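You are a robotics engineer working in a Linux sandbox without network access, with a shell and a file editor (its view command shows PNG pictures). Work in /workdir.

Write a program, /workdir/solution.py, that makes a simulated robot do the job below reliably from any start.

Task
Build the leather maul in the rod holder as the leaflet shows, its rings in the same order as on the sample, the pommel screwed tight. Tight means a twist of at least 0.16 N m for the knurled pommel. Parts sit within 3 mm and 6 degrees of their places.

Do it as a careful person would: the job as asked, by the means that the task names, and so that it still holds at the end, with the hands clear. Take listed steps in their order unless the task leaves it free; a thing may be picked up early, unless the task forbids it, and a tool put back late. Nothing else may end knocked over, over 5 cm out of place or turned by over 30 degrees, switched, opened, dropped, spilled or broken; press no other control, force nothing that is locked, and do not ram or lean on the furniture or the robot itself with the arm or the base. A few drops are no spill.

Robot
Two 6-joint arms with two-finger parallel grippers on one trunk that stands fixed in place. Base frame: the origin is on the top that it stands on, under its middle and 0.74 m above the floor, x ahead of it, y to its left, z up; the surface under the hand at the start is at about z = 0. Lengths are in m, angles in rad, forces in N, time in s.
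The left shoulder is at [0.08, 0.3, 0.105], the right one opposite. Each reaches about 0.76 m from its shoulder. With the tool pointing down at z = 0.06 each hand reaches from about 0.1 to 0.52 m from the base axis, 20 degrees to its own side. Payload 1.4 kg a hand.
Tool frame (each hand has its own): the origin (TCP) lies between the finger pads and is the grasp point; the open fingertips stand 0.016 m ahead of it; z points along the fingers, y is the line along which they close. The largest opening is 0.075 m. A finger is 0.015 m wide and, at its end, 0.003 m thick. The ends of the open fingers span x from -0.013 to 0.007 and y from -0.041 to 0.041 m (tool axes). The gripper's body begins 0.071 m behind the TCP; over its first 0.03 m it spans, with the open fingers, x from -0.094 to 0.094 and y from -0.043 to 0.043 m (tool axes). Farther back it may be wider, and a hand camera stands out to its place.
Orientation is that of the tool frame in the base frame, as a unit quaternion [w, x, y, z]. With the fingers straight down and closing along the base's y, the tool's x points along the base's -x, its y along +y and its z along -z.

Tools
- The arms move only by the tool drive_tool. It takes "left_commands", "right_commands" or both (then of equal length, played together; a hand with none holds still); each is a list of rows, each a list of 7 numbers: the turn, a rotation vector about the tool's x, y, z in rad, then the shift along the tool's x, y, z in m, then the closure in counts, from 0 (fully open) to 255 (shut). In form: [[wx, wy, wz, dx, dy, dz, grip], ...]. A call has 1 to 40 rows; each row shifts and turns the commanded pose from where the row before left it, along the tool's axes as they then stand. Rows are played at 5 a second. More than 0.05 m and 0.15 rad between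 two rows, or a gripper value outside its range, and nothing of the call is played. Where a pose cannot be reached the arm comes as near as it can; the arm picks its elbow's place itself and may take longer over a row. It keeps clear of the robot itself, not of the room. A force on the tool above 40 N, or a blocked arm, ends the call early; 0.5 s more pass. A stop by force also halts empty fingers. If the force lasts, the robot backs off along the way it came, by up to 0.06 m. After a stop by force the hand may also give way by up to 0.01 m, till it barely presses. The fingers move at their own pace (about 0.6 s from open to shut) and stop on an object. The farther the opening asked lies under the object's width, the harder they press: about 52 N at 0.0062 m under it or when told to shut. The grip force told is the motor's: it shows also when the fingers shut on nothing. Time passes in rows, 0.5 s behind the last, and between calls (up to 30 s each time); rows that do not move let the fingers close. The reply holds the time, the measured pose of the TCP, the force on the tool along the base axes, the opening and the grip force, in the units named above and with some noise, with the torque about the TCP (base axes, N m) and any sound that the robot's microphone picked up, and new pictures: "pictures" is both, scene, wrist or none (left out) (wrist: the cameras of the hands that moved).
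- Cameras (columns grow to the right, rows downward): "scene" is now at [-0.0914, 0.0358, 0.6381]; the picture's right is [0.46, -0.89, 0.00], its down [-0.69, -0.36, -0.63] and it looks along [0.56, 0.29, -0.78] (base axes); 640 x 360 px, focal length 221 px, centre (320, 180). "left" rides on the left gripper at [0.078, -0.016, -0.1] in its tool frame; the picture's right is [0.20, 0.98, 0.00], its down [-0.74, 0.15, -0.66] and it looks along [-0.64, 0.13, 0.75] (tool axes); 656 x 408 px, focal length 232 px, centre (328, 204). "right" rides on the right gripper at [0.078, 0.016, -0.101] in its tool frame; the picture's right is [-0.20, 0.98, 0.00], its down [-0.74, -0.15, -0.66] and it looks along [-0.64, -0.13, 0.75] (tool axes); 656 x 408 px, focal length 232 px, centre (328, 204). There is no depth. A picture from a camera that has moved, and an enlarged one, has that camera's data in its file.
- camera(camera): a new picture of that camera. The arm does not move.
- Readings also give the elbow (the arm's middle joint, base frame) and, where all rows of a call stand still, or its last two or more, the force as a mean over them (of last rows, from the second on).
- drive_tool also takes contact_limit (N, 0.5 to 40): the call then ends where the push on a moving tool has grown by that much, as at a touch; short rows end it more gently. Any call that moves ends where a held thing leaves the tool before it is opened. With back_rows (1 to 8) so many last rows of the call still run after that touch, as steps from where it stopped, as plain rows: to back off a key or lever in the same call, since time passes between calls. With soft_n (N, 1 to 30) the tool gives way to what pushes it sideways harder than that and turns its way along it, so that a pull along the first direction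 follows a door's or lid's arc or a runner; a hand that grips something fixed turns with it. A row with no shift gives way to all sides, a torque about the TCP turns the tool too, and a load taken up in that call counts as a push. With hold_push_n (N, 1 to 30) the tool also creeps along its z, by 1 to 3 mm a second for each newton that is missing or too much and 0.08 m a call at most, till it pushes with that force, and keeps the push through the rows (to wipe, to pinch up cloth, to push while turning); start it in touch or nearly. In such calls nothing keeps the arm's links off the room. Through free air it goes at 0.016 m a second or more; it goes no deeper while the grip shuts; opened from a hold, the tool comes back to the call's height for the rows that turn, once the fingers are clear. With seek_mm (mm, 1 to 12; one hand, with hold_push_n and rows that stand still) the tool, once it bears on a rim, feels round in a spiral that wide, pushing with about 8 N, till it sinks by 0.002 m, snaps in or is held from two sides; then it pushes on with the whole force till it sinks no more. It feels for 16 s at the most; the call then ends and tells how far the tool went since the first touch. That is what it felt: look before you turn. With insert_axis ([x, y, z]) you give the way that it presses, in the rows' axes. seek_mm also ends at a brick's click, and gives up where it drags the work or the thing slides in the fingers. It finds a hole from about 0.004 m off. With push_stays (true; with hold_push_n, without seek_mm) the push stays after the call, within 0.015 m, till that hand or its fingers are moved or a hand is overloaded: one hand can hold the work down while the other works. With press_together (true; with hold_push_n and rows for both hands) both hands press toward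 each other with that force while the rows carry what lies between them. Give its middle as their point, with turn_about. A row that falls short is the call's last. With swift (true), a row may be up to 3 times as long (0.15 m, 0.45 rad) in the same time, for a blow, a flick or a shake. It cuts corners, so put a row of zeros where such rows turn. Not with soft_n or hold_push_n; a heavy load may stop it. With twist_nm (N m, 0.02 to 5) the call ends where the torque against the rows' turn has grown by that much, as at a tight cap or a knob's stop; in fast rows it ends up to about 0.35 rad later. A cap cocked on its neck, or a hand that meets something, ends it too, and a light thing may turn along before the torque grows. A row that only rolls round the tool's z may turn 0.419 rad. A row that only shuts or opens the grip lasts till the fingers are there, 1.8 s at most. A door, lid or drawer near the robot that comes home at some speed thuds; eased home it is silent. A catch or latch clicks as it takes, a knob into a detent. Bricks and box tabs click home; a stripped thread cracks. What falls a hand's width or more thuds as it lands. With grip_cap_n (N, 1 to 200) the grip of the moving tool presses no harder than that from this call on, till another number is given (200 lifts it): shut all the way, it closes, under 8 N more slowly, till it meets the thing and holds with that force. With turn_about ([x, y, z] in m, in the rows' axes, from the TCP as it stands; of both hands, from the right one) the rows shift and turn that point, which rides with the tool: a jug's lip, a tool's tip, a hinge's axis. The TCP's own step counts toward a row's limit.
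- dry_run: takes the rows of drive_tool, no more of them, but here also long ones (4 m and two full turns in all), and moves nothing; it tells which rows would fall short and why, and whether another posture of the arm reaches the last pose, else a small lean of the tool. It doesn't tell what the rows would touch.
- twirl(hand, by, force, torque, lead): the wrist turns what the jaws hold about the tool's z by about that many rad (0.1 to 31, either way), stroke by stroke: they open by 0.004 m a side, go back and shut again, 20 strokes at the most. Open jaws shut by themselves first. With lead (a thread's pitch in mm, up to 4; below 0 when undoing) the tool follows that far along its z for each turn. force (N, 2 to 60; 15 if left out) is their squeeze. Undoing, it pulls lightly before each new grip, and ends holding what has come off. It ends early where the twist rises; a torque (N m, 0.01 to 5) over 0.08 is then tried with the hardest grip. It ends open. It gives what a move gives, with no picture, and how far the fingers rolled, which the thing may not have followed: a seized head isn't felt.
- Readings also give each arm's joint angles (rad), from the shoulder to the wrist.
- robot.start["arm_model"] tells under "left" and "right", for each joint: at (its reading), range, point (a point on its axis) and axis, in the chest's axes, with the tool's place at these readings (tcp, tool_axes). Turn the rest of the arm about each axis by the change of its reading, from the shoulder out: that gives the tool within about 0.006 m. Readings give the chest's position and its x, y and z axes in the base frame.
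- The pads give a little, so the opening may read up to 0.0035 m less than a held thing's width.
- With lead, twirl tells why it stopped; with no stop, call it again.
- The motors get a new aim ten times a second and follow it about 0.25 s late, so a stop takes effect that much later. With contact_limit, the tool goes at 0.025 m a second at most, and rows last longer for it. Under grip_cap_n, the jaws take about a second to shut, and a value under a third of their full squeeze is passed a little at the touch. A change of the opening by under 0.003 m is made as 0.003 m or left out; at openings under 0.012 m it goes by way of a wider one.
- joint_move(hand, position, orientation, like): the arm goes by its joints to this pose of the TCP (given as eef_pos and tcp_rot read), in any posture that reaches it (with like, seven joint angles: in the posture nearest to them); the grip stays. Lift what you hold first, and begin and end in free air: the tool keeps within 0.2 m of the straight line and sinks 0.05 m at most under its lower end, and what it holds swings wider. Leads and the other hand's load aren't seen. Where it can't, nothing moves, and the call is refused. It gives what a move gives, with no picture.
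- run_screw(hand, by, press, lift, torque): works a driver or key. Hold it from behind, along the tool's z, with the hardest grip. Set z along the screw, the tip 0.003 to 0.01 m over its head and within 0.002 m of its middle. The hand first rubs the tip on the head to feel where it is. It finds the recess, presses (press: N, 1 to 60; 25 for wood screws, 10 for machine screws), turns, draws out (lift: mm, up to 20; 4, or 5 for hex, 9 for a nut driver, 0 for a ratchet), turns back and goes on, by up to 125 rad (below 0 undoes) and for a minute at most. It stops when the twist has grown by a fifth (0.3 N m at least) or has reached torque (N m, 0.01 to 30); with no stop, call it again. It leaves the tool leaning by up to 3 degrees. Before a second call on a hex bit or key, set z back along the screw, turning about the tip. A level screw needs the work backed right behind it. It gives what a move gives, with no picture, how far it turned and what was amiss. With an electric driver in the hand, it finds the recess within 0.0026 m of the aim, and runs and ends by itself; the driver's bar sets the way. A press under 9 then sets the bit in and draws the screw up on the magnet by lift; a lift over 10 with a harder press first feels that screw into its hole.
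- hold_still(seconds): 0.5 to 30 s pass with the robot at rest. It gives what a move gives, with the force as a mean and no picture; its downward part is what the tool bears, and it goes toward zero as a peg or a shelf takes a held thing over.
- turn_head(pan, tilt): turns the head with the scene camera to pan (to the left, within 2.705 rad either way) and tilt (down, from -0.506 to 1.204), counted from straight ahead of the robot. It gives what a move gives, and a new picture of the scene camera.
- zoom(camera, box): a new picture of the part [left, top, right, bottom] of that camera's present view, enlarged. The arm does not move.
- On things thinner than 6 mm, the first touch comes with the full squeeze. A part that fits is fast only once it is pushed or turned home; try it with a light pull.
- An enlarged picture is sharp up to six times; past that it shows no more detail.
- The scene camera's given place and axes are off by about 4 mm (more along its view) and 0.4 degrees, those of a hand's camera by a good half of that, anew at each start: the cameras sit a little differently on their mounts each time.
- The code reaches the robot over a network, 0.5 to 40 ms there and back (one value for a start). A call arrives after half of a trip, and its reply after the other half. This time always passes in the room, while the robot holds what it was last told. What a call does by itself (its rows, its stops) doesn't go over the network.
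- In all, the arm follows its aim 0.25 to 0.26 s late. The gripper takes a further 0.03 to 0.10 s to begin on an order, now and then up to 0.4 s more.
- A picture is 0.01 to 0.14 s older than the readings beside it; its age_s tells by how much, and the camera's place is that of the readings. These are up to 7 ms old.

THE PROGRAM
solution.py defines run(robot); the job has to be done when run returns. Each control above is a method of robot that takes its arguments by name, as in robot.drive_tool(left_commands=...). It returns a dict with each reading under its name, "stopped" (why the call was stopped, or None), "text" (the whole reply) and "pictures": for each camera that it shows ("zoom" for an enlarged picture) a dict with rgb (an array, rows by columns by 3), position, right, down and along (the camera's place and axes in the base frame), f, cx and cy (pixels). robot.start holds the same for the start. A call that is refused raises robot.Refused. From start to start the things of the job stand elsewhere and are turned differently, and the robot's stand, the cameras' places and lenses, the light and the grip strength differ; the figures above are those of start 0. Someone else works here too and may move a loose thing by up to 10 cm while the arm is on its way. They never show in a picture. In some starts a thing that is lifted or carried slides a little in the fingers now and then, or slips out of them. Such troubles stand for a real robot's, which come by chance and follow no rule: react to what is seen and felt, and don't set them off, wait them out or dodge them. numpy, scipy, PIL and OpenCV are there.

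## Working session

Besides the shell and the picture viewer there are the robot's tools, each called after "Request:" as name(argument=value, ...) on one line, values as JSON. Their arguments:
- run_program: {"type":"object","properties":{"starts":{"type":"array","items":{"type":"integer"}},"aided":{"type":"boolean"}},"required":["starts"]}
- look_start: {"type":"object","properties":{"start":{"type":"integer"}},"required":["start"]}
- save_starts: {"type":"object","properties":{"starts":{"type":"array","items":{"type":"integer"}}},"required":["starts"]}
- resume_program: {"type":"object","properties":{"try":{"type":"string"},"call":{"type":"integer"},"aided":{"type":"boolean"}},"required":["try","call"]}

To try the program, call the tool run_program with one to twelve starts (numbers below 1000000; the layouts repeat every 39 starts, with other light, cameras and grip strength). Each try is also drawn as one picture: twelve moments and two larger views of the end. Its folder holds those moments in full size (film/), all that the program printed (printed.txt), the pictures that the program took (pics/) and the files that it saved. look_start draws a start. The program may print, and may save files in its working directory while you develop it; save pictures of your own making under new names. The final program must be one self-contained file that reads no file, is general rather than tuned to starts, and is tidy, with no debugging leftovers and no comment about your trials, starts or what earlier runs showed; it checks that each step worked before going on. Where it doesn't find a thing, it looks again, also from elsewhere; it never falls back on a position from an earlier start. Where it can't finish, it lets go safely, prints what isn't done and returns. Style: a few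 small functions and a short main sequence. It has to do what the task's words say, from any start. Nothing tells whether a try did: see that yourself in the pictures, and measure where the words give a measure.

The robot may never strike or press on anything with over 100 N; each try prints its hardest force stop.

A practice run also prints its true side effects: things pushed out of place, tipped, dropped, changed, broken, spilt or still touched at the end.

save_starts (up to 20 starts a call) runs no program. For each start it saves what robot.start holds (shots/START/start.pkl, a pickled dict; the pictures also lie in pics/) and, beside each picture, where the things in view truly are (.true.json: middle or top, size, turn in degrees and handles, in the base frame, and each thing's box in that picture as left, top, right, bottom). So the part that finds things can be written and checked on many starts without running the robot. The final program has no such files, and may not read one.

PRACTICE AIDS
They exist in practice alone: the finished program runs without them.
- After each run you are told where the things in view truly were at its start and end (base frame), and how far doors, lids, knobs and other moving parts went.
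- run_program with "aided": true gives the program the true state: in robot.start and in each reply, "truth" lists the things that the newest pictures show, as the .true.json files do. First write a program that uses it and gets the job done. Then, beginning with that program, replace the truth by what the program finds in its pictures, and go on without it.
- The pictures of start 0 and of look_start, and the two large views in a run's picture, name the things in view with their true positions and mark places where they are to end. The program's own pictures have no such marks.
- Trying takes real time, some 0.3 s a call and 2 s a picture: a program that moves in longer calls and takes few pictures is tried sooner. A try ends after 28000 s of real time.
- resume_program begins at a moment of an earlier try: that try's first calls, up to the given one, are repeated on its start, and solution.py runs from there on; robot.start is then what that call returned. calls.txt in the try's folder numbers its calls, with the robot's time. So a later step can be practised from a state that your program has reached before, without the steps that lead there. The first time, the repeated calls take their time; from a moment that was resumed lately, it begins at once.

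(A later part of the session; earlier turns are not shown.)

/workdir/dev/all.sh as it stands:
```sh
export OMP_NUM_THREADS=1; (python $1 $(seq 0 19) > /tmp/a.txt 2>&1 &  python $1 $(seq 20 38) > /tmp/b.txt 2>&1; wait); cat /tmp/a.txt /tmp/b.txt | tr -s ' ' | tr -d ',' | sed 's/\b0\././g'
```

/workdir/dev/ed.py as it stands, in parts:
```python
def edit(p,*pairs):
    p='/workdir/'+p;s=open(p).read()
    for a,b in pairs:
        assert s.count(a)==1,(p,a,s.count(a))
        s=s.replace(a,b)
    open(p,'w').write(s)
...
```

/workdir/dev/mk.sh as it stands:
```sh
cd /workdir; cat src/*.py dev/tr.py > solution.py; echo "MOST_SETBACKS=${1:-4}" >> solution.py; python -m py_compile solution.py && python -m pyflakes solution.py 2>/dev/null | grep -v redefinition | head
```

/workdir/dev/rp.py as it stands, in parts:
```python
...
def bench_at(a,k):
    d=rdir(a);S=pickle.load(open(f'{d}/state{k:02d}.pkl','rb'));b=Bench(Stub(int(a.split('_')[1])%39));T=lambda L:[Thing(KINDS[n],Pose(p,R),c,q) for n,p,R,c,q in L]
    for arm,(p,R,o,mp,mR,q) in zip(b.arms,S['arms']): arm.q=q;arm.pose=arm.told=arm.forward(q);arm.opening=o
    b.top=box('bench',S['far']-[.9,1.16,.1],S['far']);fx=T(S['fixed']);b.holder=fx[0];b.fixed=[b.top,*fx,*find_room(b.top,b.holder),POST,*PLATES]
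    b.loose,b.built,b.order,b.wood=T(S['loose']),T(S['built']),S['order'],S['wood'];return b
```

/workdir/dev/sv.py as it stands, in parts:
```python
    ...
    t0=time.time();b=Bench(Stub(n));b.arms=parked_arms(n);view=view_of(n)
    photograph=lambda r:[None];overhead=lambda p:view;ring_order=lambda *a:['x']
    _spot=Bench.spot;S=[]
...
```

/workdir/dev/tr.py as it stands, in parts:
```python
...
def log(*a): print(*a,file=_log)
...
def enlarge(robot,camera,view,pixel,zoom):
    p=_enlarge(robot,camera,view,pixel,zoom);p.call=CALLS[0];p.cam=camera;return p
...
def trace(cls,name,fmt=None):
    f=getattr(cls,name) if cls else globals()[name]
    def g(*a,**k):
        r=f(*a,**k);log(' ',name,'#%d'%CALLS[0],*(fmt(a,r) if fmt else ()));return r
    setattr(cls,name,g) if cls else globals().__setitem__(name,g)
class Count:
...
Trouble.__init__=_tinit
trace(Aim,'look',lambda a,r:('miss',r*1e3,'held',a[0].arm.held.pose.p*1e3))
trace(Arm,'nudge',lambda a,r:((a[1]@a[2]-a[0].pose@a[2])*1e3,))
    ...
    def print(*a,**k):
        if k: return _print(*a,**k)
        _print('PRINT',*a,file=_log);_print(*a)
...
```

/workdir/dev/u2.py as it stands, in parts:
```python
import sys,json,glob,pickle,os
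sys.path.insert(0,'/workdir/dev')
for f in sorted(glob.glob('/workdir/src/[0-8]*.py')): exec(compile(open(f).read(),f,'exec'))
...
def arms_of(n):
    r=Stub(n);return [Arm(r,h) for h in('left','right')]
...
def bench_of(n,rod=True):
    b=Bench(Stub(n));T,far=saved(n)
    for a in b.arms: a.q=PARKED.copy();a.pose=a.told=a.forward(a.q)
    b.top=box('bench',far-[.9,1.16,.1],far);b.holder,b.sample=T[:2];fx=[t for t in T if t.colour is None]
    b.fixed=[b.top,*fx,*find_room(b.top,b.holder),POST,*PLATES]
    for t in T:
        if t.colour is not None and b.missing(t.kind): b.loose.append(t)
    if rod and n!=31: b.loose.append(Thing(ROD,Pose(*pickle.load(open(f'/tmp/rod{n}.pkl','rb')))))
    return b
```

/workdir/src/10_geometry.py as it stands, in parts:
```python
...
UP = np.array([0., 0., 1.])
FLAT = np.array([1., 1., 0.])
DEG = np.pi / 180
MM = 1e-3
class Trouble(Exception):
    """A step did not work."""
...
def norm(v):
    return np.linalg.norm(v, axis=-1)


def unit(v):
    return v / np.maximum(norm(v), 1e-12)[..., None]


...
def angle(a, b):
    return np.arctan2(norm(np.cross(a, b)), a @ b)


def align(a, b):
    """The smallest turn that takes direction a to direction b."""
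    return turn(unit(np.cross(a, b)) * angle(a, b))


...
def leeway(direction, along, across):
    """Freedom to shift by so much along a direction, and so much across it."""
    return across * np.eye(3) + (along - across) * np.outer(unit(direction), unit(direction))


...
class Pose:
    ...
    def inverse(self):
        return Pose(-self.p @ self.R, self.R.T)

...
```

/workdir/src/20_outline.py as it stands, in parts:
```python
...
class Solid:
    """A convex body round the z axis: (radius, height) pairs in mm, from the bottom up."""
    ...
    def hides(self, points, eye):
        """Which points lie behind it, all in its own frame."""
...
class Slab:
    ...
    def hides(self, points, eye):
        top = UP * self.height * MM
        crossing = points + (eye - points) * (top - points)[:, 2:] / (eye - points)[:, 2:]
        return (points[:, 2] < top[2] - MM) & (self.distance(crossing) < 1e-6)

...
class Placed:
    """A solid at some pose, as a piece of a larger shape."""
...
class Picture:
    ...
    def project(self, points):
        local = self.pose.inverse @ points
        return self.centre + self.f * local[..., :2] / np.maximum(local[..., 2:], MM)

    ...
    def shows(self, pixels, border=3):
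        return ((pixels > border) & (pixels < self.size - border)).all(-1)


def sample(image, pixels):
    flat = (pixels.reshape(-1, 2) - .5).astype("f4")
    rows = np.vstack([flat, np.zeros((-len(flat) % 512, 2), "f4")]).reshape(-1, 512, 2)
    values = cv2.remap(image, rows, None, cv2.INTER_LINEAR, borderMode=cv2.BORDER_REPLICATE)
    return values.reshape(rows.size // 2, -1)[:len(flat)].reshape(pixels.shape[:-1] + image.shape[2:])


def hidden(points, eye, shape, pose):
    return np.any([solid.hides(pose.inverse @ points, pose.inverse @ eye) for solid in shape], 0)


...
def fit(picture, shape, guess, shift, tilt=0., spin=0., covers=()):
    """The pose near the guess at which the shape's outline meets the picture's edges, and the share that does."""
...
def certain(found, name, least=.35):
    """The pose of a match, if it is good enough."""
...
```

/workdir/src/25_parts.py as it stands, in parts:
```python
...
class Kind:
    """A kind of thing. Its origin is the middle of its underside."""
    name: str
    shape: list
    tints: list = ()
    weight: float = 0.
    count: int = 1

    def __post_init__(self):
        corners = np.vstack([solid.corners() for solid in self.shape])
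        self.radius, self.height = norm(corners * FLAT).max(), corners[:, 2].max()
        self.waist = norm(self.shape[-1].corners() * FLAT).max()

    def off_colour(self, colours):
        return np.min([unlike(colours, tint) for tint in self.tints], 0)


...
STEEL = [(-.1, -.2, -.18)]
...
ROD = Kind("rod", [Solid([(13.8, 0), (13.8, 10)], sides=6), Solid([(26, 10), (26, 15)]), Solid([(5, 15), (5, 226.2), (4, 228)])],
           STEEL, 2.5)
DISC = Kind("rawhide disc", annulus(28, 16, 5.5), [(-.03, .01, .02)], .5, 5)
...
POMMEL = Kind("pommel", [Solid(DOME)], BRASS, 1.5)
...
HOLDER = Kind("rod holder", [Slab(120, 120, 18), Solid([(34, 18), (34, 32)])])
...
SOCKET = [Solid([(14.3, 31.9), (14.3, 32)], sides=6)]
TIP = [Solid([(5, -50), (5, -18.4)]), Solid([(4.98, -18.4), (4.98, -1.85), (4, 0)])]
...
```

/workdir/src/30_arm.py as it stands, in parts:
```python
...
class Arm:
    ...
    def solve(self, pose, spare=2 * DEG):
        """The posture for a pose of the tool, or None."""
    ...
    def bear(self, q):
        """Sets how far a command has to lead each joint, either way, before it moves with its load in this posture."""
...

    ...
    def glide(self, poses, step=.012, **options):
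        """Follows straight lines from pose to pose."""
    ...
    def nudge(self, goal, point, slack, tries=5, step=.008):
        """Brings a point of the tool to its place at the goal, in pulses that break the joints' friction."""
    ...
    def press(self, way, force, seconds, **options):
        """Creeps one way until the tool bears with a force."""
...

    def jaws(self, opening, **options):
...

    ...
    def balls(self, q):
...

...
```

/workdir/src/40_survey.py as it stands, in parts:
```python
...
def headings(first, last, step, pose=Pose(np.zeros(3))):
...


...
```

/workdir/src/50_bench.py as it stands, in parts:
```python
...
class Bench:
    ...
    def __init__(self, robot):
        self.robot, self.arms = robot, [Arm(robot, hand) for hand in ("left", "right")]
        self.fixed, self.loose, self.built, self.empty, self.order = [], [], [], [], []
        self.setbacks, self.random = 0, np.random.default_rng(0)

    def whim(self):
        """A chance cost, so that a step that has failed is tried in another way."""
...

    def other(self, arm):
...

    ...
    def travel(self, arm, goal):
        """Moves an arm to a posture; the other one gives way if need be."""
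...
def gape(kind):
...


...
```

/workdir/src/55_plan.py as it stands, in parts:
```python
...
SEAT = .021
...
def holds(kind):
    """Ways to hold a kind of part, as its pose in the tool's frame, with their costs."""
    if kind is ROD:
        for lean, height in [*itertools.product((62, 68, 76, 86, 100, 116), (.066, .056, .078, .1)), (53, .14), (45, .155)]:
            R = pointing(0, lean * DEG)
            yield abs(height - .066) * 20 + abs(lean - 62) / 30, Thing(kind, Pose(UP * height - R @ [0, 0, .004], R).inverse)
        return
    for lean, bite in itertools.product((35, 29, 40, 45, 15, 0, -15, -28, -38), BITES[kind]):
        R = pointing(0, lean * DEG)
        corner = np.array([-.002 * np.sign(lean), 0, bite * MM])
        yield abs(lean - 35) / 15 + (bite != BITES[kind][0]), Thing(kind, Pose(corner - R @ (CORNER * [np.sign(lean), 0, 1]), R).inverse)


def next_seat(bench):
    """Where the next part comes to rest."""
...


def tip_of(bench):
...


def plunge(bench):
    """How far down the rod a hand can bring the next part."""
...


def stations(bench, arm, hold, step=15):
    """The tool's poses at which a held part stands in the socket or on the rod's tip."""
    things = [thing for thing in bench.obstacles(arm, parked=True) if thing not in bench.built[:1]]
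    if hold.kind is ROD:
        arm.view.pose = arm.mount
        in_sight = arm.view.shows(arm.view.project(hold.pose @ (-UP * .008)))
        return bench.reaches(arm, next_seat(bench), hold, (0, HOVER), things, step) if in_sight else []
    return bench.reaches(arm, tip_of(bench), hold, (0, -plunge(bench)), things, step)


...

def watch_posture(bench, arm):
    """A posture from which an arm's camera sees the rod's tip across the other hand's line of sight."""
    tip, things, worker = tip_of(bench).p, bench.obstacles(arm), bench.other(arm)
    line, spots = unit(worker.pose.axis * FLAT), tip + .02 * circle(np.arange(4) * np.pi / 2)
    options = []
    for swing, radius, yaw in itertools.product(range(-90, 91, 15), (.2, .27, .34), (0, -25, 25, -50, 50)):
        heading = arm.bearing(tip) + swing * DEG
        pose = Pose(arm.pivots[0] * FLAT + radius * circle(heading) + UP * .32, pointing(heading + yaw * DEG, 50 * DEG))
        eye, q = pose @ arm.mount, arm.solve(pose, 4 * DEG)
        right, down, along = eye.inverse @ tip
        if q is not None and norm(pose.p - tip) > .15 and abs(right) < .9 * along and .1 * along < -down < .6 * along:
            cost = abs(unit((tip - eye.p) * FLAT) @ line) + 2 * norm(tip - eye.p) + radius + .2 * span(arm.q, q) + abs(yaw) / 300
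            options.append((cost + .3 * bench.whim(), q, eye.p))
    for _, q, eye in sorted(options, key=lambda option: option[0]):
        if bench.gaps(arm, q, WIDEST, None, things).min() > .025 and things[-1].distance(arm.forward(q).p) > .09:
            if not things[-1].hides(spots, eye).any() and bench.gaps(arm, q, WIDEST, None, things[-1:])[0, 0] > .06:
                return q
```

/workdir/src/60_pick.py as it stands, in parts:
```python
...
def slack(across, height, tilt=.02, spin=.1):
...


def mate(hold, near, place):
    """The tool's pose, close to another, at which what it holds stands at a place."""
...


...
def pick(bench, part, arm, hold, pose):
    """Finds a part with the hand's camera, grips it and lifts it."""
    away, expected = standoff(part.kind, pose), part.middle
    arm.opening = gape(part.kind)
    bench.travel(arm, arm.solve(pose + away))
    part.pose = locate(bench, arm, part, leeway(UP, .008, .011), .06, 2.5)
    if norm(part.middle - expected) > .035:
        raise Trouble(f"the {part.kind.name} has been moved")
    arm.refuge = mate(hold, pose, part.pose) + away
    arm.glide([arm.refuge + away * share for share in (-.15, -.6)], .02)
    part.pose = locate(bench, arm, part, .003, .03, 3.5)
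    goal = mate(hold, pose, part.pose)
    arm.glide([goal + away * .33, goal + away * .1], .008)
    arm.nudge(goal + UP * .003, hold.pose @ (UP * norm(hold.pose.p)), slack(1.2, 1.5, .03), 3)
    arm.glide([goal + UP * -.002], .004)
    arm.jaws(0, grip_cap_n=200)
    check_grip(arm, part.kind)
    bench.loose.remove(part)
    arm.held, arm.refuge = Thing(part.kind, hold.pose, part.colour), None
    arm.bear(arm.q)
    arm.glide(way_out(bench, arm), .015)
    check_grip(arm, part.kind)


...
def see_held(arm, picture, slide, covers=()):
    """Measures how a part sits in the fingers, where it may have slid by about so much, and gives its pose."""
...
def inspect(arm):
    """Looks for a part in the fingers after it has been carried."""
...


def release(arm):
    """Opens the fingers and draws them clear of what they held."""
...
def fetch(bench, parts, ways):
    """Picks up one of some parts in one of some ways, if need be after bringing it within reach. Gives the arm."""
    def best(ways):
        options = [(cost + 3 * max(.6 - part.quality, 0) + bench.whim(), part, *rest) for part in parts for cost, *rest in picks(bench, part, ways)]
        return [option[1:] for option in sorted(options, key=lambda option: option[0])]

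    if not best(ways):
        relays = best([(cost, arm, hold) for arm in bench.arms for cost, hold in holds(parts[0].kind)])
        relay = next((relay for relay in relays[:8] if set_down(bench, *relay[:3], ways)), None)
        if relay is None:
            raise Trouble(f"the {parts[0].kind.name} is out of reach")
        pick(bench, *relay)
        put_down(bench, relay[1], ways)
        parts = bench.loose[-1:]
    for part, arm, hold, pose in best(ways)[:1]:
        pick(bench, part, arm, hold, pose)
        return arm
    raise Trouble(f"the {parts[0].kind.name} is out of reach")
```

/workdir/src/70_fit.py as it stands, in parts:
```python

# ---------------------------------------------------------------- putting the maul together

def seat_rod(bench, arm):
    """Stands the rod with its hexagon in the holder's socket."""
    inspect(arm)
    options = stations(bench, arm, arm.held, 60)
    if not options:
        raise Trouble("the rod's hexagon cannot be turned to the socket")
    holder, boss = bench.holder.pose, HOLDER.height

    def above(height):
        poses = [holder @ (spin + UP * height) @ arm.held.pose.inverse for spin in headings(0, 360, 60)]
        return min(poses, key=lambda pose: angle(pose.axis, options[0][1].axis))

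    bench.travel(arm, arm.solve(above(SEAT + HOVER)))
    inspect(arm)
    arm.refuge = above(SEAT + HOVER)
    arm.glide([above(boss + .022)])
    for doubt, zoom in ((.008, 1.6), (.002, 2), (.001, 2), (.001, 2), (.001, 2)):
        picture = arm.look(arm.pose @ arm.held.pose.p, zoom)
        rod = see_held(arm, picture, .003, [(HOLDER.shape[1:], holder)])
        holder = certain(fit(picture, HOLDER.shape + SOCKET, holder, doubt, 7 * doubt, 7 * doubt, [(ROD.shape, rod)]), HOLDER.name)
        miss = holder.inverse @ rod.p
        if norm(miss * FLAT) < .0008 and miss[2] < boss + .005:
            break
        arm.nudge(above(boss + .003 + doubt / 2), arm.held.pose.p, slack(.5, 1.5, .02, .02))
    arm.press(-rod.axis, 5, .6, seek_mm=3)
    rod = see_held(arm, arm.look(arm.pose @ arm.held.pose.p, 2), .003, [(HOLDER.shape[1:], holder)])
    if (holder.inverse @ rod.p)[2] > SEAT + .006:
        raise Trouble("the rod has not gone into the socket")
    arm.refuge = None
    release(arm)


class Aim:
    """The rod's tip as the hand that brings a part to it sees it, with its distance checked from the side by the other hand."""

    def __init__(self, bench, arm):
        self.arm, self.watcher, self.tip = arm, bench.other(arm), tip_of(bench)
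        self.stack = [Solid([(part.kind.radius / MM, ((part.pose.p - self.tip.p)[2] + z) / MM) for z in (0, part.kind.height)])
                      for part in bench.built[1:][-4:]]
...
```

View /tmp/m.png

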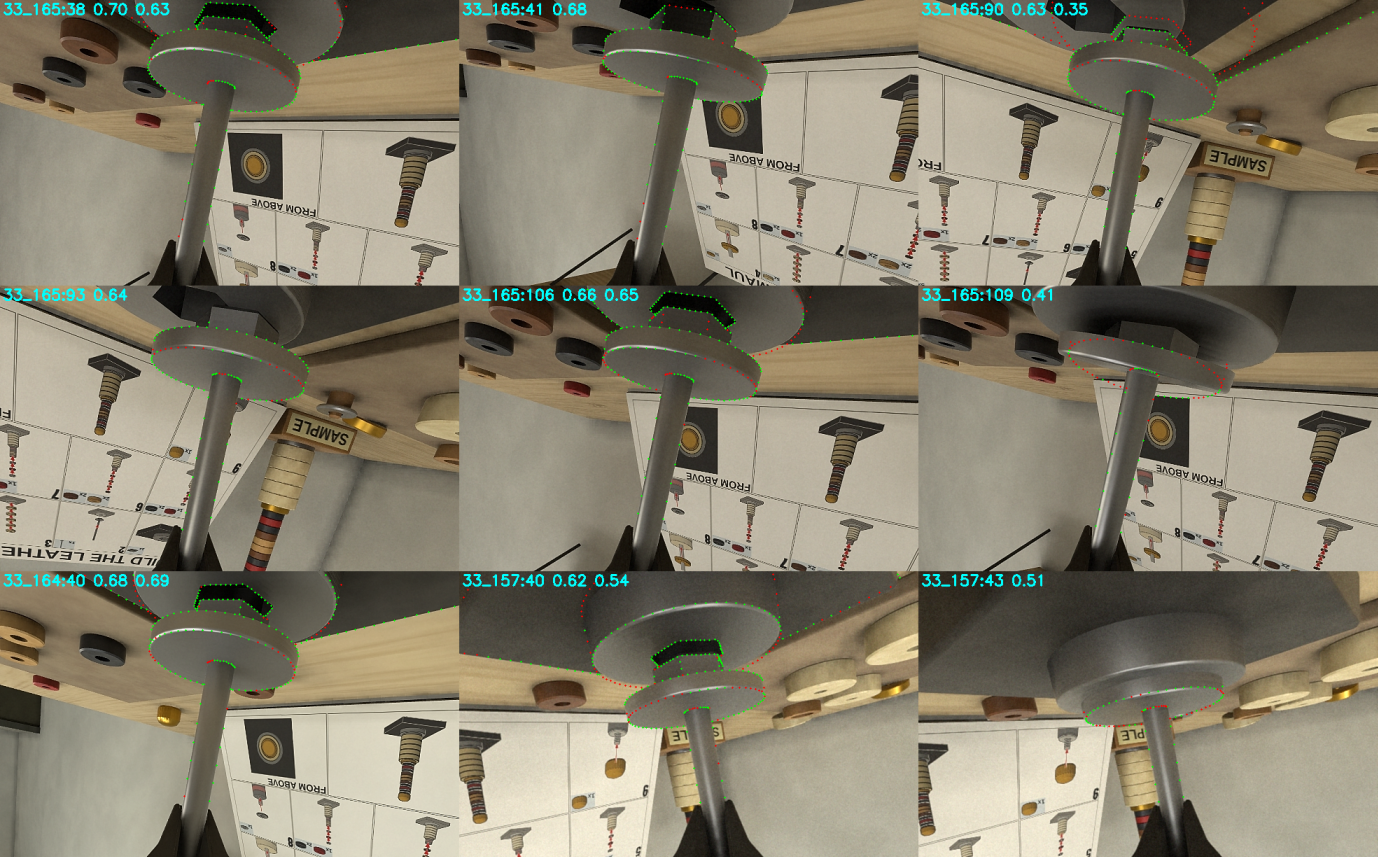

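```bash
cd /workdir; python - <<'E'
import sys;sys.path.insert(0,'/workdir/dev')
from ed import *
edit('src/25_parts.py',
('''    count: int = 1
''','''    count: int = 1
    squeeze: float = 20.
'''),("           STEEL, 2.5)","           STEEL, 2.5, squeeze=200)"))
edit('src/55_plan.py',
("in_sight = arm.view.shows(arm.view.project(hold.pose @ (-UP * .008)))",
 "nearer = unit((hold.pose.inverse @ arm.mount.p) * FLAT) * .02\n        in_sight = arm.view.shows(arm.view.project(hold.pose @ (nearer - UP * .003)))"),
("(62, 68, 76, 86, 100, 116), (.066, .056, .078, .1))","(62, 68, 76, 86, 100, 116), (.062, .054, .07, .1))"),
("yield abs(height - .066) * 20","yield abs(height - .06) * 30"),
('''+ abs(yaw) / 300
            options.append((cost + .3 * bench.whim(), q, eye.p))''','''+ abs(yaw) / 300
            options.append((cost + confusion(bench, eye.p) + .3 * bench.whim(), q, eye.p))'''),
('''def watch_posture(''','''def confusion(bench, eye):
    """A cost for a view in which the sample stands behind the rod."""
    return max(1 - angle((tip_of(bench).p - eye) * FLAT, (bench.sample.pose.p - eye) * FLAT) / (15 * DEG), 0)


def watch_posture('''))
edit('src/50_bench.py',("        self.setbacks, self.random = 0, np.random.default_rng(0)","        self.setbacks, self.random, self.sightings = 0, np.random.default_rng(0), {}"))
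edit('src/60_pick.py',("arm.jaws(0, grip_cap_n=200)","arm.jaws(0, grip_cap_n=part.kind.squeeze)"),
("arm.glide([goal + UP * -.002], .004)","arm.glide([goal + UP * -.003], .004)"),
('''        if relay is None:
            raise''','''        if relay is None:
            bench.empty += [part.middle for part in parts]
            raise'''))
open('/workdir/src/70_fit.py','w').write('''

# ---------------------------------------------------------------- putting the maul together

class Aim:
    """The mouth at which a held part has to enter, as the hand sees it."""

    def __init__(self, bench, arm, mouth, step):
        options = [(cost + confusion(bench, (pose @ arm.mount).p) + bench.whim(), pose) for cost, pose in stations(bench, arm, arm.held, step)]
        if not options:
            raise Trouble(f"the {arm.held.kind.name} cannot be brought to its place in this grip")
        self.bench, self.arm, self.mouth, self.station = bench, arm, mouth, min(options, key=lambda option: option[0])[1]

    def pose(self, height):
        """The tool's pose with the part so high over the mouth."""
        return mate(self.arm.held, self.station, self.mouth + self.mouth.axis * height)

    def enter(self):
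        """Centres the part over the mouth and lowers it in."""
        arm = self.arm
        for _ in range(4):
            for doubt in (.002, .001, .001, .001, .001):
                miss = self.look(doubt)
                if norm(miss * FLAT) < self.play and miss[2] < .005:
                    break
                arm.nudge(self.pose(.003), arm.held.pose.p, slack(.4, 1, spin=self.twist))
            arm.refuge = self.pose(.04)
            arm.nudge(self.pose(-.003), arm.held.pose.p, slack(.4, 1, .05), 1)
            depth = self.push()
            if depth > .0035:
                return
            arm.glide([arm.pose + UP * (.008 + depth)], .006)
        raise Trouble(f"the {arm.held.kind.name} does not go in")


class SocketAim(Aim):
    """The rod's hexagon and the holder's socket."""
    play, twist = .0006, .012

    def __init__(self, bench, arm):
        inspect(arm)
        super().__init__(bench, arm, bench.holder.pose + UP * HOLDER.height, 60)

    def pose(self, height):
        poses = [self.mouth @ (spin + UP * height) @ self.arm.held.pose.inverse for spin in headings(0, 360, 60)]
        return min(poses, key=lambda pose: angle(pose.axis, self.station.axis))

    def look(self, doubt, zoom=2):
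        """Measures anew, and gives the rod's foot from the mouth; without doubt, the mouth stays as it was seen."""
        arm, holder = self.arm, self.mouth @ Pose(-UP * HOLDER.height)
        picture = arm.look(arm.pose @ arm.held.pose.p, zoom)
        rod = see_held(arm, picture, .004, [(HOLDER.shape[1:], holder)])
        if doubt:
            holder = certain(fit(picture, HOLDER.shape + SOCKET, holder, doubt, 6 * doubt, 6 * doubt, [(ROD.shape, rod)]), HOLDER.name, .4)
            self.mouth = holder @ Pose(UP * HOLDER.height)
        return self.mouth.inverse @ rod.p

    def approach(self):
        """Carries the rod to just over the socket, by way of a place from which the whole holder is in sight."""
        arm, back = self.arm, -unit(self.station.axis * FLAT) * .025
        self.bench.travel(arm, arm.solve(self.pose(.044)))
        inspect(arm)
        arm.refuge = self.pose(.044)
        arm.glide([self.pose(.026) + back])
        self.look(.01, 1.4)
        arm.glide([self.pose(.012) + back])
        self.look(.003, 1.7)
        arm.glide([self.pose(.008)], .008)

    def push(self):
        """Pushes on, feels round if the hexagon bears on the rim, and gives how deep it is."""
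        self.arm.glide([self.pose(-.007)], .004)
        if -self.look(0)[2] < .0035:
            self.arm.press(-self.mouth.axis, 4, .6, seek_mm=2)
        return -self.look(0)[2]


class TipAim(Aim):
    """A part and the rod's tip; their distance from the hand is checked from the side by the other hand."""
    play, twist = .0007, .1

    def __init__(self, bench, arm):
        tip, self.watcher, self.side = tip_of(bench), bench.other(arm), None
        super().__init__(bench, arm, bench.sightings.get((arm, "own"), tip), 15)
        self.stack = [Solid([(part.kind.radius / MM, ((part.pose.p - tip.p)[2] + z) / MM) for z in (0, part.kind.height)])
                      for part in bench.built[1:][-4:]]

    def look(self, doubt, zoom=3.5):
        """Measures anew, and gives the held part's place from the tip."""
        arm, first = self.arm, self.side is None
        picture = arm.look((arm.pose @ arm.held.pose.p + self.mouth.p) / 2 - UP * .015 * first, zoom)
        part = see_held(arm, picture, .005 if first else .002)
        covers = [(arm.held.kind.shape, part), arm.fingers()]
        if first:
            tip = certain(fit(picture, TIP + self.stack, self.mouth, doubt, 6 * doubt, covers=covers), "rod's tip", .45)
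            self.side = self.find_from_side(part, tip)
        else:
            tip = certain(fit(picture, TIP, self.mouth, doubt, 6 * doubt, covers=covers + [(self.stack, self.mouth)]), "rod's tip")
        self.mouth = part @ self.from_side(part, tip, unit(tip.p - picture.pose.p))
        self.bench.sightings.update({(arm, "own"): self.mouth, (self.watcher, "side"): self.side})
        return self.mouth.inverse @ part.p

    def find_from_side(self, part, tip):
        """The tip in the other hand's camera, known by the part that hangs over it."""
        side = self.bench.sightings.get((self.watcher, "side"), tip_of(self.bench))
        side.R = align(tip.axis, side.axis) @ tip.R
        picture = self.watcher.look(side @ (UP * .01), 2.5)
        shape = TIP + self.stack + [Placed(self.arm.held.kind.shape[0], tip.inverse @ part)]
        covers = [(self.arm.fingers()[0], side @ tip.inverse @ self.arm.pose)]
        return certain(fit(picture, shape, side, leeway(side.p - picture.pose.p, 0, .014), .05, covers=covers), "rod's tip from the side", .3)

    def from_side(self, part, tip, ray):
        """The tip's pose from the part, with what the own camera cannot tell along its ray taken from the side."""
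        kind, fingers = self.arm.held.kind, self.arm.fingers()[0]
        picture = self.watcher.look((self.side.p + self.side @ (tip.inverse @ part.p)) / 2, 6)
        across, frame = unit(self.side.p - picture.pose.p), self.side @ tip.inverse
        covers = [(kind.shape, frame @ part), (fingers, frame @ self.arm.pose), (self.stack, self.side)]
        self.side = certain(fit(picture, TIP, self.side, leeway(across, 0, .002), .015, covers=covers), "rod's tip from the side")
        frame = self.side @ tip.inverse
        shift, covers = np.transpose([frame.R @ ray * .002, across * .005, UP * .0002]), [(fingers, frame @ self.arm.pose)]
        seen = certain(fit(picture, kind.shape, frame @ part, shift, (0, .03), covers=covers), f"{kind.name} from the side")
        self.side += shift[:, 1] * np.linalg.solve(shift, seen.p - frame @ part.p)[1]
        return seen.inverse @ self.side

    def approach(self):
        """Carries the part to just over the tip."""
        self.bench.travel(self.arm, self.arm.solve(self.pose(.04)))
        self.bench.travel(self.watcher, watch_posture(self.bench, self.watcher))
        self.look(.011, 1.8)
        self.arm.refuge = self.pose(.04)
        self.arm.glide([self.pose(.03), self.pose(.012)])

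    def push(self):
        """Pushes on, and gives how deep the tip is in the part."""
        self.arm.glide([self.pose(-.009)], .004)
        miss = self.look(.001)
        return -miss[2] if norm(miss * FLAT) < .002 else 0


def seat_rod(bench, arm):
    """Stands the rod with its hexagon in the holder's socket."""
    aim = SocketAim(bench, arm)
    aim.approach()
    aim.enter()
    arm.glide([aim.pose(SEAT - HOLDER.height)], .004)
    arm.refuge = None
    release(arm)


def thread(bench, arm):
    """Puts a part on the rod and lets it slide home."""
    aim = TipAim(bench, arm)
    aim.approach()
    aim.enter()
    arm.glide([aim.pose(0) + UP * -plunge(bench)], .01)
    arm.jaws(gape(arm.held.kind))
    arm.held = None
    arm.bear(arm.q)
    arm.glide([arm.refuge], .02)


def landed(bench, kind):
    """Whether the head's camera sees the next part in its place."""
    place, rod = next_seat(bench), [(ROD.shape, bench.built[0].pose)] if bench.built else []
    if kind is POMMEL:
        place, rod = place + UP * .008, []
    picture = enlarge(bench.robot, "scene", bench.wide, bench.wide.project(place @ (UP * kind.height / 2)), 2.5 if kind is ROD else 6)
    arms = [([arm.balls(arm.q) for arm in bench.arms], Pose(np.zeros(3)))]
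    shift = np.transpose([UP * .008, unit(np.cross(UP, place.p - picture.pose.p)) * .002, np.zeros(3)])
    pose, quality = fit(picture, ROD.shape[1:] if kind is ROD else kind.shape, place, shift, covers=rod + arms)
    return quality > .42 and norm(pose.p - place.p) < (.012 if kind is POMMEL else .005)
''')
edit('src/20_outline.py',('''    return np.any([solid.hides(pose.inverse @ points, pose.inverse @ eye) for solid in shape], 0)
''','''    return np.any([np.zeros(len(points))] + [solid.hides(pose.inverse @ points, pose.inverse @ eye) for solid in shape], 0)
'''))
edit('dev/tr.py',("trace(Aim,'look',lambda a,r:('miss',r*1e3,'held',a[0].arm.held.pose.p*1e3))","for _c in(TipAim,SocketAim): trace(_c,'look',lambda a,r:('miss',r*1e3,'held',a[0].arm.held.pose.p*1e3));trace(_c,'push',lambda a,r:(r,))"))
edit('dev/rp.py',("b.holder=fx[0];","b.holder,b.sample,b.pedestal=fx[:3];"))
edit('dev/u2.py',("b.holder,b.sample=T[:2]","b.holder,b.sample,b.pedestal=T[:3]"))
E
cd dev; cat > k4.py <<'E'
from u2 import *
a=arms_of(0)[0];a.view.pose=a.mount
for c,h in holds(ROD):
    nearer = unit((h.pose.inverse @ a.mount.p) * FLAT) * .02
    print('%.2f'%c,h.pose.inverse.p*1e3,a.view.project(h.pose@(nearer-UP*.003)).round(),end=' | ')
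E
python k4.py; sleep 200; cat /tmp/sv.out
```

```text
0.06 [-3.53  0.   63.88] [353.  45.] | 0.18 [-3.53  0.   55.88] [350.  66.] | 0.30 [-3.53  0.   71.88] [357.  24.] | 1.20 [ -3.53   0.   101.88] [373. -63.] | 0.26 [-3.71  0.   63.5 ] [355.  45.] | 0.38 [-3.71  0.   55.5 ] [351.  68.] | 0.50 [-3.71  0.   71.5 ] [360.  21.] | 1.40 [ -3.71   0.   101.5 ] [380. -82.] | 0.53 [-3.88  0.   62.97] [357.  48.] | 0.65 [-3.88  0.   54.97] [352.  73.] | 0.77 [-3.88  0.   70.97] [363.  21.] | 1.67 [ -3.88   0.   100.97] [ 390. -105.] | 0.86 [-3.99  0.   62.28] [359.  59.] | 0.98 [-3.99  0.   54.28] [352.  85.] | 1.10 [-3.99  0.   70.28] [366.  29.] | 2.00 [ -3.99   0.   100.28] [ 404. -128.] | 1.33 [-3.94  0.   61.31] [356.  90.] | 1.45 [-3.94  0.   53.31] [349. 114.] | 1.57 [-3.94  0.   69.31] [365.  60.] | 2.47 [-3.94  0.   99.31] [ 422. -131.] | 1.86 [-3.6   0.   60.25] [345. 145.] | 1.98 [-3.6   0.   52.25] [339. 161.] | 2.10 [-3.6   0.   68.25] [353. 125.] | 3.00 [-3.6   0.   98.25] [420. -38.] | 2.70 [ -3.19   0.   142.41] [ 379. -131.] | 3.42 [ -2.83   0.   157.83] [ 370. -108.] | Traceback (most recent call last):
 File "/workdir/dev/sv.py" line 10 in <module>
 try: b.survey()
 ~~~~~~~~^^
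 File "/workdir/src/50_bench.py" line 33 in survey
 pictures = photograph(self.robot)
 File "/workdir/src/40_survey.py" line 211 in photograph
 wide = Picture(robot.turn_head(pan=. tilt=1.)["pictures"]["scene"])
 ^^^^^^^^^^^^^^^
AttributeError: 'Stub' object has no attribute 'turn_head'
Traceback (most recent call last):
 File "/workdir/dev/sv.py" line 10 in <module>
 try: b.survey()
 ~~~~~~~~^^
 File "/workdir/src/50_bench.py" line 33 in survey
 pictures = photograph(self.robot)
 File "/workdir/src/40_survey.py" line 211 in photograph
 wide = Picture(robot.turn_head(pan=. tilt=1.)["pictures"]["scene"])
 ^^^^^^^^^^^^^^^
AttributeError: 'Stub' object has no attribute 'turn_head'
```

```bash
cd /workdir/dev; sed -i "s/^    photograph=lambda r:\[None\];overhead=lambda p:view;ring_order=lambda \*a:\['x'\]/    import u2;u2.photograph=lambda r:[None];u2.overhead=lambda p:view;u2.ring_order=lambda *a:['x']/" sv.py; (sh all.sh sv.py > /tmp/sv.out 2>&1 &); cd ..; sh dev/mk.sh 8
```

```text
(no output)
```

Request:
run_program(starts=[165,164,157,158])

```text
start 165: the program ran to its end; ended at 428 s after 285 calls; force stops 0; side effects: none; picture: runs/034_start165/film.png
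truly, at the start (base frame, m): rod holder middle [0.31, 0.157, 0.016], turned -90.0 degrees; maul rod middle [0.361, 0.556, 0.114], turned -163.0 degrees; rawhide disc middle [0.254, 0.482, 0.017], turned -90.0 degrees; rawhide disc middle [0.147, 0.404, 0.008], turned -9.0 degrees; rawhide disc middle [0.254, 0.302, 0.017], turned -90.0 degrees; rawhide disc middle [0.301, 0.659, 0.008], turned -67.0 degrees; rawhide disc middle [0.329, 0.347, 0.017], turned -90.0 degrees; brass collar middle [0.449, 0.392, 0.011], turned 128.0 degrees; leather ring middle [0.168, 0.074, 0.005], turned 142.0 degrees; leather ring middle [0.492, -0.145, 0.005], turned -43.0 degrees; leather ring middle [0.375, 0.012, 0.014], turned 69.0 degrees; leather ring middle [0.318, 0.035, 0.014], turned -5.0 degrees; leather ring middle [0.421, -0.25, 0.005], turned 120.0 degrees; leather ring middle [0.24, -0.256, 0.005], turned 156.0 degrees; leather ring middle [0.356, -0.183, 0.014], turned -11.0 degrees; leather ring middle [0.338, -0.047, 0.014], turned 141.0 degrees
truly, at the end (base frame, m): rod holder middle [0.31, 0.157, 0.016], turned -90.0 degrees; maul rod middle [0.31, 0.157, 0.135], turned 152.0 degrees; rawhide disc middle [0.311, 0.157, 0.077], turned -168.0 degrees; rawhide disc middle [0.147, 0.404, 0.008], turned -9.0 degrees; rawhide disc middle [0.311, 0.157, 0.093], turned -153.0 degrees; rawhide disc middle [0.311, 0.157, 0.045], turned -158.0 degrees; rawhide disc middle [0.31, 0.157, 0.061], turned -137.0 degrees; brass collar middle [0.449, 0.392, 0.011], turned 128.0 degrees; leather ring middle [0.168, 0.074, 0.005], turned 142.0 degrees; leather ring middle [0.492, -0.145, 0.005], turned -43.0 degrees; leather ring middle [0.375, 0.012, 0.014], turned 69.0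 degrees; leather ring middle [0.318, 0.035, 0.014], turned -5.0 degrees; leather ring middle [0.421, -0.25, 0.005], turned 120.0 degrees; leather ring middle [0.24, -0.256, 0.005], turned 156.0 degrees; leather ring middle [0.356, -0.183, 0.014], turned -11.0 degrees; leather ring middle [0.338, -0.047, 0.014], turned 141.0 degrees
Setback: a pose is out of reach.
Setback: a pose is out of reach.
Setback: a pose is out of reach.
Setback: a pose is out of reach.
Setback: a pose is out of reach.
Setback: a pose is out of reach.
Setback: a pose is out of reach.
Setback: a pose is out of reach.
Not done: 5 of 19 parts are in place, and the pommel is not tight.

start 164: the program ran to its end; ended at 481 s after 282 calls; force stops 0; side effects: none; picture: runs/034_start164/film.png
truly, at the start (base frame, m): rod holder middle [0.31, 0.057, 0.016], turned -90.0 degrees; maul rod middle [0.389, 0.483, 0.114], turned 26.0 degrees; rawhide disc middle [0.296, 0.393, 0.017], turned -149.0 degrees; rawhide disc middle [0.195, 0.359, 0.013], turned -15.0 degrees; rawhide disc middle [0.254, 0.202, 0.017], turned -90.0 degrees; rawhide disc middle [0.547, 0.499, 0.008], turned 161.0 degrees; rawhide disc middle [0.329, 0.247, 0.017], turned -90.0 degrees; brass collar middle [0.483, 0.283, 0.005], turned -171.0 degrees; leather ring middle [0.169, -0.031, 0.005], turned 9.0 degrees; leather ring middle [0.352, -0.354, 0.005], turned -32.0 degrees; leather ring middle [0.269, -0.353, 0.005], turned -110.0 degrees; leather ring middle [0.431, -0.045, 0.014], turned 174.0 degrees; leather ring middle [0.289, -0.194, 0.014], turned 89.0 degrees; leather ring middle [0.278, -0.128, 0.014], turned 174.0 degrees; leather ring middle [0.256, -0.253, 0.014], turned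 -110.0 degrees; leather ring middle [0.182, -0.199, 0.005], turned 166.0 degrees
truly, at the end (base frame, m): rod holder middle [0.31, 0.057, 0.016], turned -90.0 degrees; maul rod middle [0.31, 0.057, 0.135], turned -32.0 degrees; rawhide disc middle [0.311, 0.058, 0.093], turned 136.0 degrees; rawhide disc middle [0.195, 0.359, 0.013], turned -15.0 degrees; rawhide disc middle [0.31, 0.058, 0.061], turned -94.0 degrees; rawhide disc middle [0.311, 0.057, 0.045], turned 101.0 degrees; rawhide disc middle [0.311, 0.057, 0.077], turned -120.0 degrees; brass collar middle [0.483, 0.283, 0.005], turned -171.0 degrees; leather ring middle [0.169, -0.031, 0.005], turned 9.0 degrees; leather ring middle [0.352, -0.354, 0.005], turned -32.0 degrees; leather ring middle [0.269, -0.353, 0.005], turned -110.0 degrees; leather ring middle [0.431, -0.045, 0.014], turned 174.0 degrees; leather ring middle [0.289, -0.194, 0.014], turned 89.0 degrees; leather ring middle [0.278, -0.128, 0.014], turned 174.0 degrees; leather ring middle [0.256, -0.253, 0.014], turned -110.0 degrees; leather ring middle [0.182, -0.199, 0.005], turned 166.0 degrees
Setback: a pose is out of reach.
Setback: a pose is out of reach.
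Setback: a pose is out of reach.
Setback: a pose is out of reach.
Setback: a pose is out of reach.
Setback: a pose is out of reach.
Setback: a pose is out of reach.
Setback: a pose is out of reach.
Not done: 5 of 19 parts are in place, and the pommel is not tight.

start 157: the program ran to its end; ended at 1175 s after 882 calls; force stops 0; side effects: none; picture: runs/034_start157/film.png
truly, at the start (base frame, m): rod holder middle [0.31, -0.143, 0.016], turned -90.0 degrees; maul rod middle [0.181, 0.225, 0.114], turned 19.0 degrees; rawhide disc middle [0.437, 0.228, 0.015], turned 137.0 degrees; rawhide disc middle [0.121, 0.087, 0.008], turned -174.0 degrees; rawhide disc middle [0.254, 0.002, 0.017], turned -90.0 degrees; rawhide disc middle [0.329, 0.137, 0.017], turned -90.0 degrees; rawhide disc middle [0.329, 0.047, 0.017], turned -90.0 degrees; brass collar middle [0.309, 0.226, 0.012], turned -179.0 degrees; leather ring middle [0.34, -0.318, 0.014], turned 16.0 degrees; leather ring middle [0.343, -0.551, 0.005], turned 160.0 degrees; leather ring middle [0.15, -0.197, 0.005], turned -155.0 degrees; leather ring middle [0.452, -0.113, 0.005], turned 27.0 degrees; leather ring middle [0.232, -0.567, 0.005], turned -178.0 degrees; leather ring middle [0.213, -0.278, 0.011], turned 31.0 degrees; leather ring middle [0.354, -0.474, 0.014], turned 65.0 degrees; leather ring middle [0.391, -0.401, 0.014], turned -102.0 degrees
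truly, at the end (base frame, m): rod holder middle [0.31, -0.143, 0.016], turned -90.0 degrees; maul rod middle [0.31, -0.143, 0.135], turned -30.0 degrees; rawhide disc middle [0.31, -0.142, 0.109], turned 27.0 degrees; rawhide disc middle [0.31, -0.143, 0.077], turned 143.0 degrees; rawhide disc middle [0.31, -0.143, 0.093], turned -119.0 degrees; rawhide disc middle [0.31, -0.143, 0.061], turned -109.0 degrees; rawhide disc middle [0.31, -0.142, 0.045], turned -105.0 degrees; brass collar middle [0.31, -0.142, 0.121], turned 38.0 degrees; leather ring middle [0.341, -0.32, 0.014], turned 16.0 degrees; leather ring middle [0.343, -0.551, 0.005], turned 160.0 degrees; leather ring middle [0.15, -0.197, 0.005], turned -155.0 degrees; leather ring middle [0.397, -0.458, 0.014], turned -52.0 degrees; leather ring middle [0.31, -0.142, 0.173], turned -89.0 degrees; leather ring middle [0.31, -0.143, 0.183], turned 4.0 degrees; leather ring middle [0.31, -0.143, 0.162], turned 32.0 degrees; leather ring middle [0.31, -0.142, 0.152], turned 127.0 degrees
Setback: the leather ring from the side cannot be made out.
Setback: the leather ring from the side cannot be made out.
Setback: the leather ring from the side cannot be made out.
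Setback: the leather ring from the side cannot be made out.
Setback: the rod's tip from the side cannot be made out.
Setback: the rod's tip from the side cannot be made out.
Setback: the leather ring from the side cannot be made out.
Setback: the leather ring from the side cannot be made out.
Not done: 13 of 19 parts are in place, and the pommel is not tight.

start 158: the program ran to its end; ended at 1023 s after 767 calls; force stops 0; side effects: none; picture: runs/034_start158/film.png
truly, at the start (base frame, m): rod holder middle [0.31, 0.157, 0.016], turned -90.0 degrees; maul rod middle [0.404, 0.486, 0.125], turned -90.0 degrees; rawhide disc middle [0.28, 0.516, 0.017], turned 102.0 degrees; rawhide disc middle [0.288, 0.434, 0.017], turned -80.0 degrees; rawhide disc middle [0.161, -0.03, 0.008], turned -16.0 degrees; rawhide disc middle [0.493, 0.642, 0.008], turned 174.0 degrees; rawhide disc middle [0.329, 0.347, 0.017], turned -90.0 degrees; brass collar middle [0.401, 0.419, 0.014], turned 88.0 degrees; leather ring middle [0.112, -0.112, 0.005], turned -72.0 degrees; leather ring middle [0.335, 0.026, 0.014], turned 70.0 degrees; leather ring middle [0.254, -0.196, 0.014], turned 180.0 degrees; leather ring middle [0.407, 0.109, 0.005], turned 84.0 degrees; leather ring middle [0.439, 0.219, 0.005], turned 172.0 degrees; leather ring middle [0.498, -0.177, 0.005], turned 138.0 degrees; leather ring middle [0.291, -0.118, 0.014], turned -135.0 degrees; leather ring middle [0.175, -0.109, 0.005], turned 166.0 degrees
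truly, at the end (base frame, m): rod holder middle [0.31, 0.157, 0.016], turned -90.0 degrees; maul rod middle [0.31, 0.157, 0.135], turned -150.0 degrees; rawhide disc middle [0.31, 0.157, 0.109], turned -15.0 degrees; rawhide disc middle [0.31, 0.157, 0.061], turned 175.0 degrees; rawhide disc middle [0.31, 0.157, 0.093], turned -1.0 degrees; rawhide disc middle [0.309, 0.157, 0.045], turned 114.0 degrees; rawhide disc middle [0.31, 0.157, 0.077], turned -90.0 degrees; brass collar middle [0.31, 0.157, 0.121], turned 12.0 degrees; leather ring middle [0.112, -0.112, 0.005], turned -72.0 degrees; leather ring middle [0.31, 0.157, 0.131], turned -133.0 degrees; leather ring middle [0.304, 0.571, 0.005], turned 69.0 degrees; leather ring middle [0.31, 0.157, 0.173], turned -172.0 degrees; leather ring middle [0.309, 0.156, 0.183], turned 154.0 degrees; leather ring middle [0.31, 0.157, 0.162], turned -105.0 degrees; leather ring middle [0.175, -0.109, 0.005], turned 166.0 degrees; leather ring middle [0.152, 0.09, 0.005], turned -72.0 degrees
Setback: a pose is out of reach.
Setback: a pose is out of reach.
Setback: the rawhide disc from the side cannot be made out.
Setback: a pose is out of reach.
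Setback: the rawhide disc from the side cannot be made out.
Setback: the rawhide disc from the side cannot be made out.
Setback: the leather ring from the side cannot be made out.
Setback: the leather ring from the side cannot be made out.
Not done: 13 of 19 parts are in place, and the pommel is not tight.
```

```bash
cd /workdir; cat > dev/sum.sh <<'E'
# one line per run: steps, troubles
for d in /workdir/runs/$(printf %03d $1)_*; do echo "== $(basename $d) $(tail -1 $d/log.txt)"; awk '/^STEP/{s=$2} /^TROUBLE|REFUSED/{ $1="";printf "%s:%s |", s, substr($0,1,70)} /Error/{print}' $d/log.txt | sed 's/cannot be made out/?/g; s/leather //g; s/rawhide //g; s/ the / /g; s/stopped in //g'; echo; done
E
cat > dev/lg.sh <<'E'
# lg.sh run_start from to : log lines between two calls
d=$(ls -d /workdir/runs/$(printf %03d ${1%_*})_*start${1#*_}*|head -1); awk -v a=$2 -v b=$3 '{if(match($0,/#[0-9]+/)) n=substr($0,RSTART+1,RLENGTH-1)+0} n>=a&&n<=b' $d/log.txt | grep -vE "^    [a-z]+ \[" | sed 's/  */ /g; s/\[ /[/g; s/ \]/]/g; s/,//g' | cut -c1-${4:-110}
E
sh dev/sum.sh 34; cat /tmp/sv.out; for s in 165 164 157 158; do grep -E "push|NOTE.*touch" runs/034_start$s/log.txt | sed 's/  */ /g; s/drive_tool .*touch:/seek/' | cut -c1-45 | sed -E 's/(0\.[0-9]{4})[0-9]*/\1/' | tr '\n' ' '; echo; done; grep -h jaws runs/034*/log.txt | awk '$3<.06{printf "%s ",$3}'
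```

```text
== 034_start157 END #882 sim 1175 real 1618
1: #65 disc from side ? |4: #187 disc from side ? |5: #243 disc from side ? |6: #307 brass collar from side ? |10: #458 ring from side ? |13: #602 ring from side ? |13: #606 ring from side ? |13: #640 ring from side ? |13: #643 ring from side ? |13: #676 ring from side ? |13: #681 ring from side ? |13: #714 ring from side ? |13: #719 ring from side ? |13: #753 ring from side ? |13: #757 rod's tip from side ? |13: #791 ring from side ? |13: #795 rod's tip from side ? |13: #829 ring from side ? |13: #834 ring from side ? |13: #867 ring from side ? |13: #872 ring from side ? |
== 034_start158 END #767 sim 1023 real 1330
2: #91 a pose is out of reach |3: #149 a pose is out of reach |3: #176 disc from side ? |3: #181 disc from side ? |4: #250 a pose is out of reach |4: #279 disc from side ? |4: #285 disc from side ? |4: #319 disc from side ? |4: #324 disc from side ? |13: #712 ring from side ? |13: #718 ring from side ? |13: #753 ring from side ? |13: #757 ring from side ? |
== 034_start164 END #282 sim 481 real 613
5: #190 a pose is out of reach |5: #203 a pose is out of reach |5: #216 a pose is out of reach |5: #229 a pose is out of reach |5: #242 a pose is out of reach |5: #255 a pose is out of reach |5: #268 a pose is out of reach |5: #281 a pose is out of reach |
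== 034_start165 END #285 sim 428 real 609
1: #66 disc from side ? |5: #192 a pose is out of reach |5: #206 a pose is out of reach |5: #219 a pose is out of reach |5: #232 a pose is out of reach |5: #245 a pose is out of reach |5: #258 a pose is out of reach |5: #271 a pose is out of reach |5: #284 a pose is out of reach |
0 tand .53/0
2 tand 0/0
3 rod 0/0 ! rod [.563 .344 .018] t85: [-158. -80. 3.] t0
4 M[ 29. -244. .] .40 disc 0/0 tand .51/0 !disc [.118 .422 .008] t0: [ 93. -25. 8.] t18
6 disc 0/0 !disc [.142 .377 .008] t0: [-14. 122. .] t0
9 disc .51/0
10 rod .52/0 sher .71/.47
11 tand .51/0
13 disc 0/0 !disc [.147 .386 .008] t0: [106. -83. 9.] t0
15 llar .84/.45 mmel 0/0
16 the pedestal is not in sight
17 tand 0/0
20 M[ 29. -224. .] .59
22 ring 0/0 mmel .47/0 [4 2 1 2]
23 disc .54/0
25 ring 0/0 [3 2 2 2]
26 rod 0/0 ! rod [.34 .626 .016] t84: [ -68. -111. 1.] t0
27 disc .51/0
30 M[ 16. 231. .] .40 ring 0/0 [3 2 2 2] !ring [.143 -.377 .005] t0: [ 87. 137. 5.] t24
31 llar 0/0 tand .53/0 ! rod [.573 .555 .035] t90: [-167. -13. -22.] t6 !llar [.134 .403 .005] t0: [118. 31. 12.] t0
33 mmel .53/0
35 rod .5/0
36 rod .51/0 disc 0/0 !disc [.035 .454 .008] t0: [125. -8. 7.] t13
 NOTE #44 seek [0.0002, -0.0004, 0.0]']  push #46 0.0103  push #89 0.0085  push #118 0.0085  push #149 0.0082  push #186 0.0076 
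 push #44 0.0066  push #76 0.0106  push #114 0.0117  push #149 0.0095  push #181 0.0102 
 push #47 0.0059  push #93 0.0074  push #132 0.0069  push #165 0.0069  push #206 0.0058  push #271 0.0073  push #324 0.0080  push #357 0.0072  push #390 0.0051  push #426 0.0056  push #481 0.0107  push #512 0.0065  push #575 0.0063 
 push #42 0.0076  push #81 0.0069  push #139 0.0069  push #239 0.0066  push #372 0.0072  push #406 0.0072  push #448 0.0067  push #490 0.0069  push #533 0.0073  push #568 0.0072  push #612 0.0068  push #642 0.0077  push #680 0.0076 
0.0095 0.0354 0.0554 0.0554 0.0513 0.0526 0.053 0.0552 0.0411 0.0385 0.0299 0.0587 0.0321 0.0592 0.0319 0.059 0.0312 0.059 0.0297 0.0587 0.0304 0.0592 0.0299 0.059 0.0304 0.0587 0.0297 0.0587 0.0297 0.0587 0.0297 0.0587 0.0297 0.0587 0.0297 0.0587 0.0297 0.0587 0.0299 0.0587 0.0092 0.0363 0.0541 0.0548 0.0538 0.0531 0.0554 0.0551 0.0551 0.0535 0.0413 0.0304 0.0591 0.03 0.0587 0.0314 0.0591 0.0307 0.0594 0.0317 0.0587 0.032 0.0591 0.0317 0.0584 0.03 0.0587 0.0093 0.0354 0.0546 0.0525 0.0537 0.0552 0.0092 0.0363 0.0517 0.0536 0.0552 0.0521 
```

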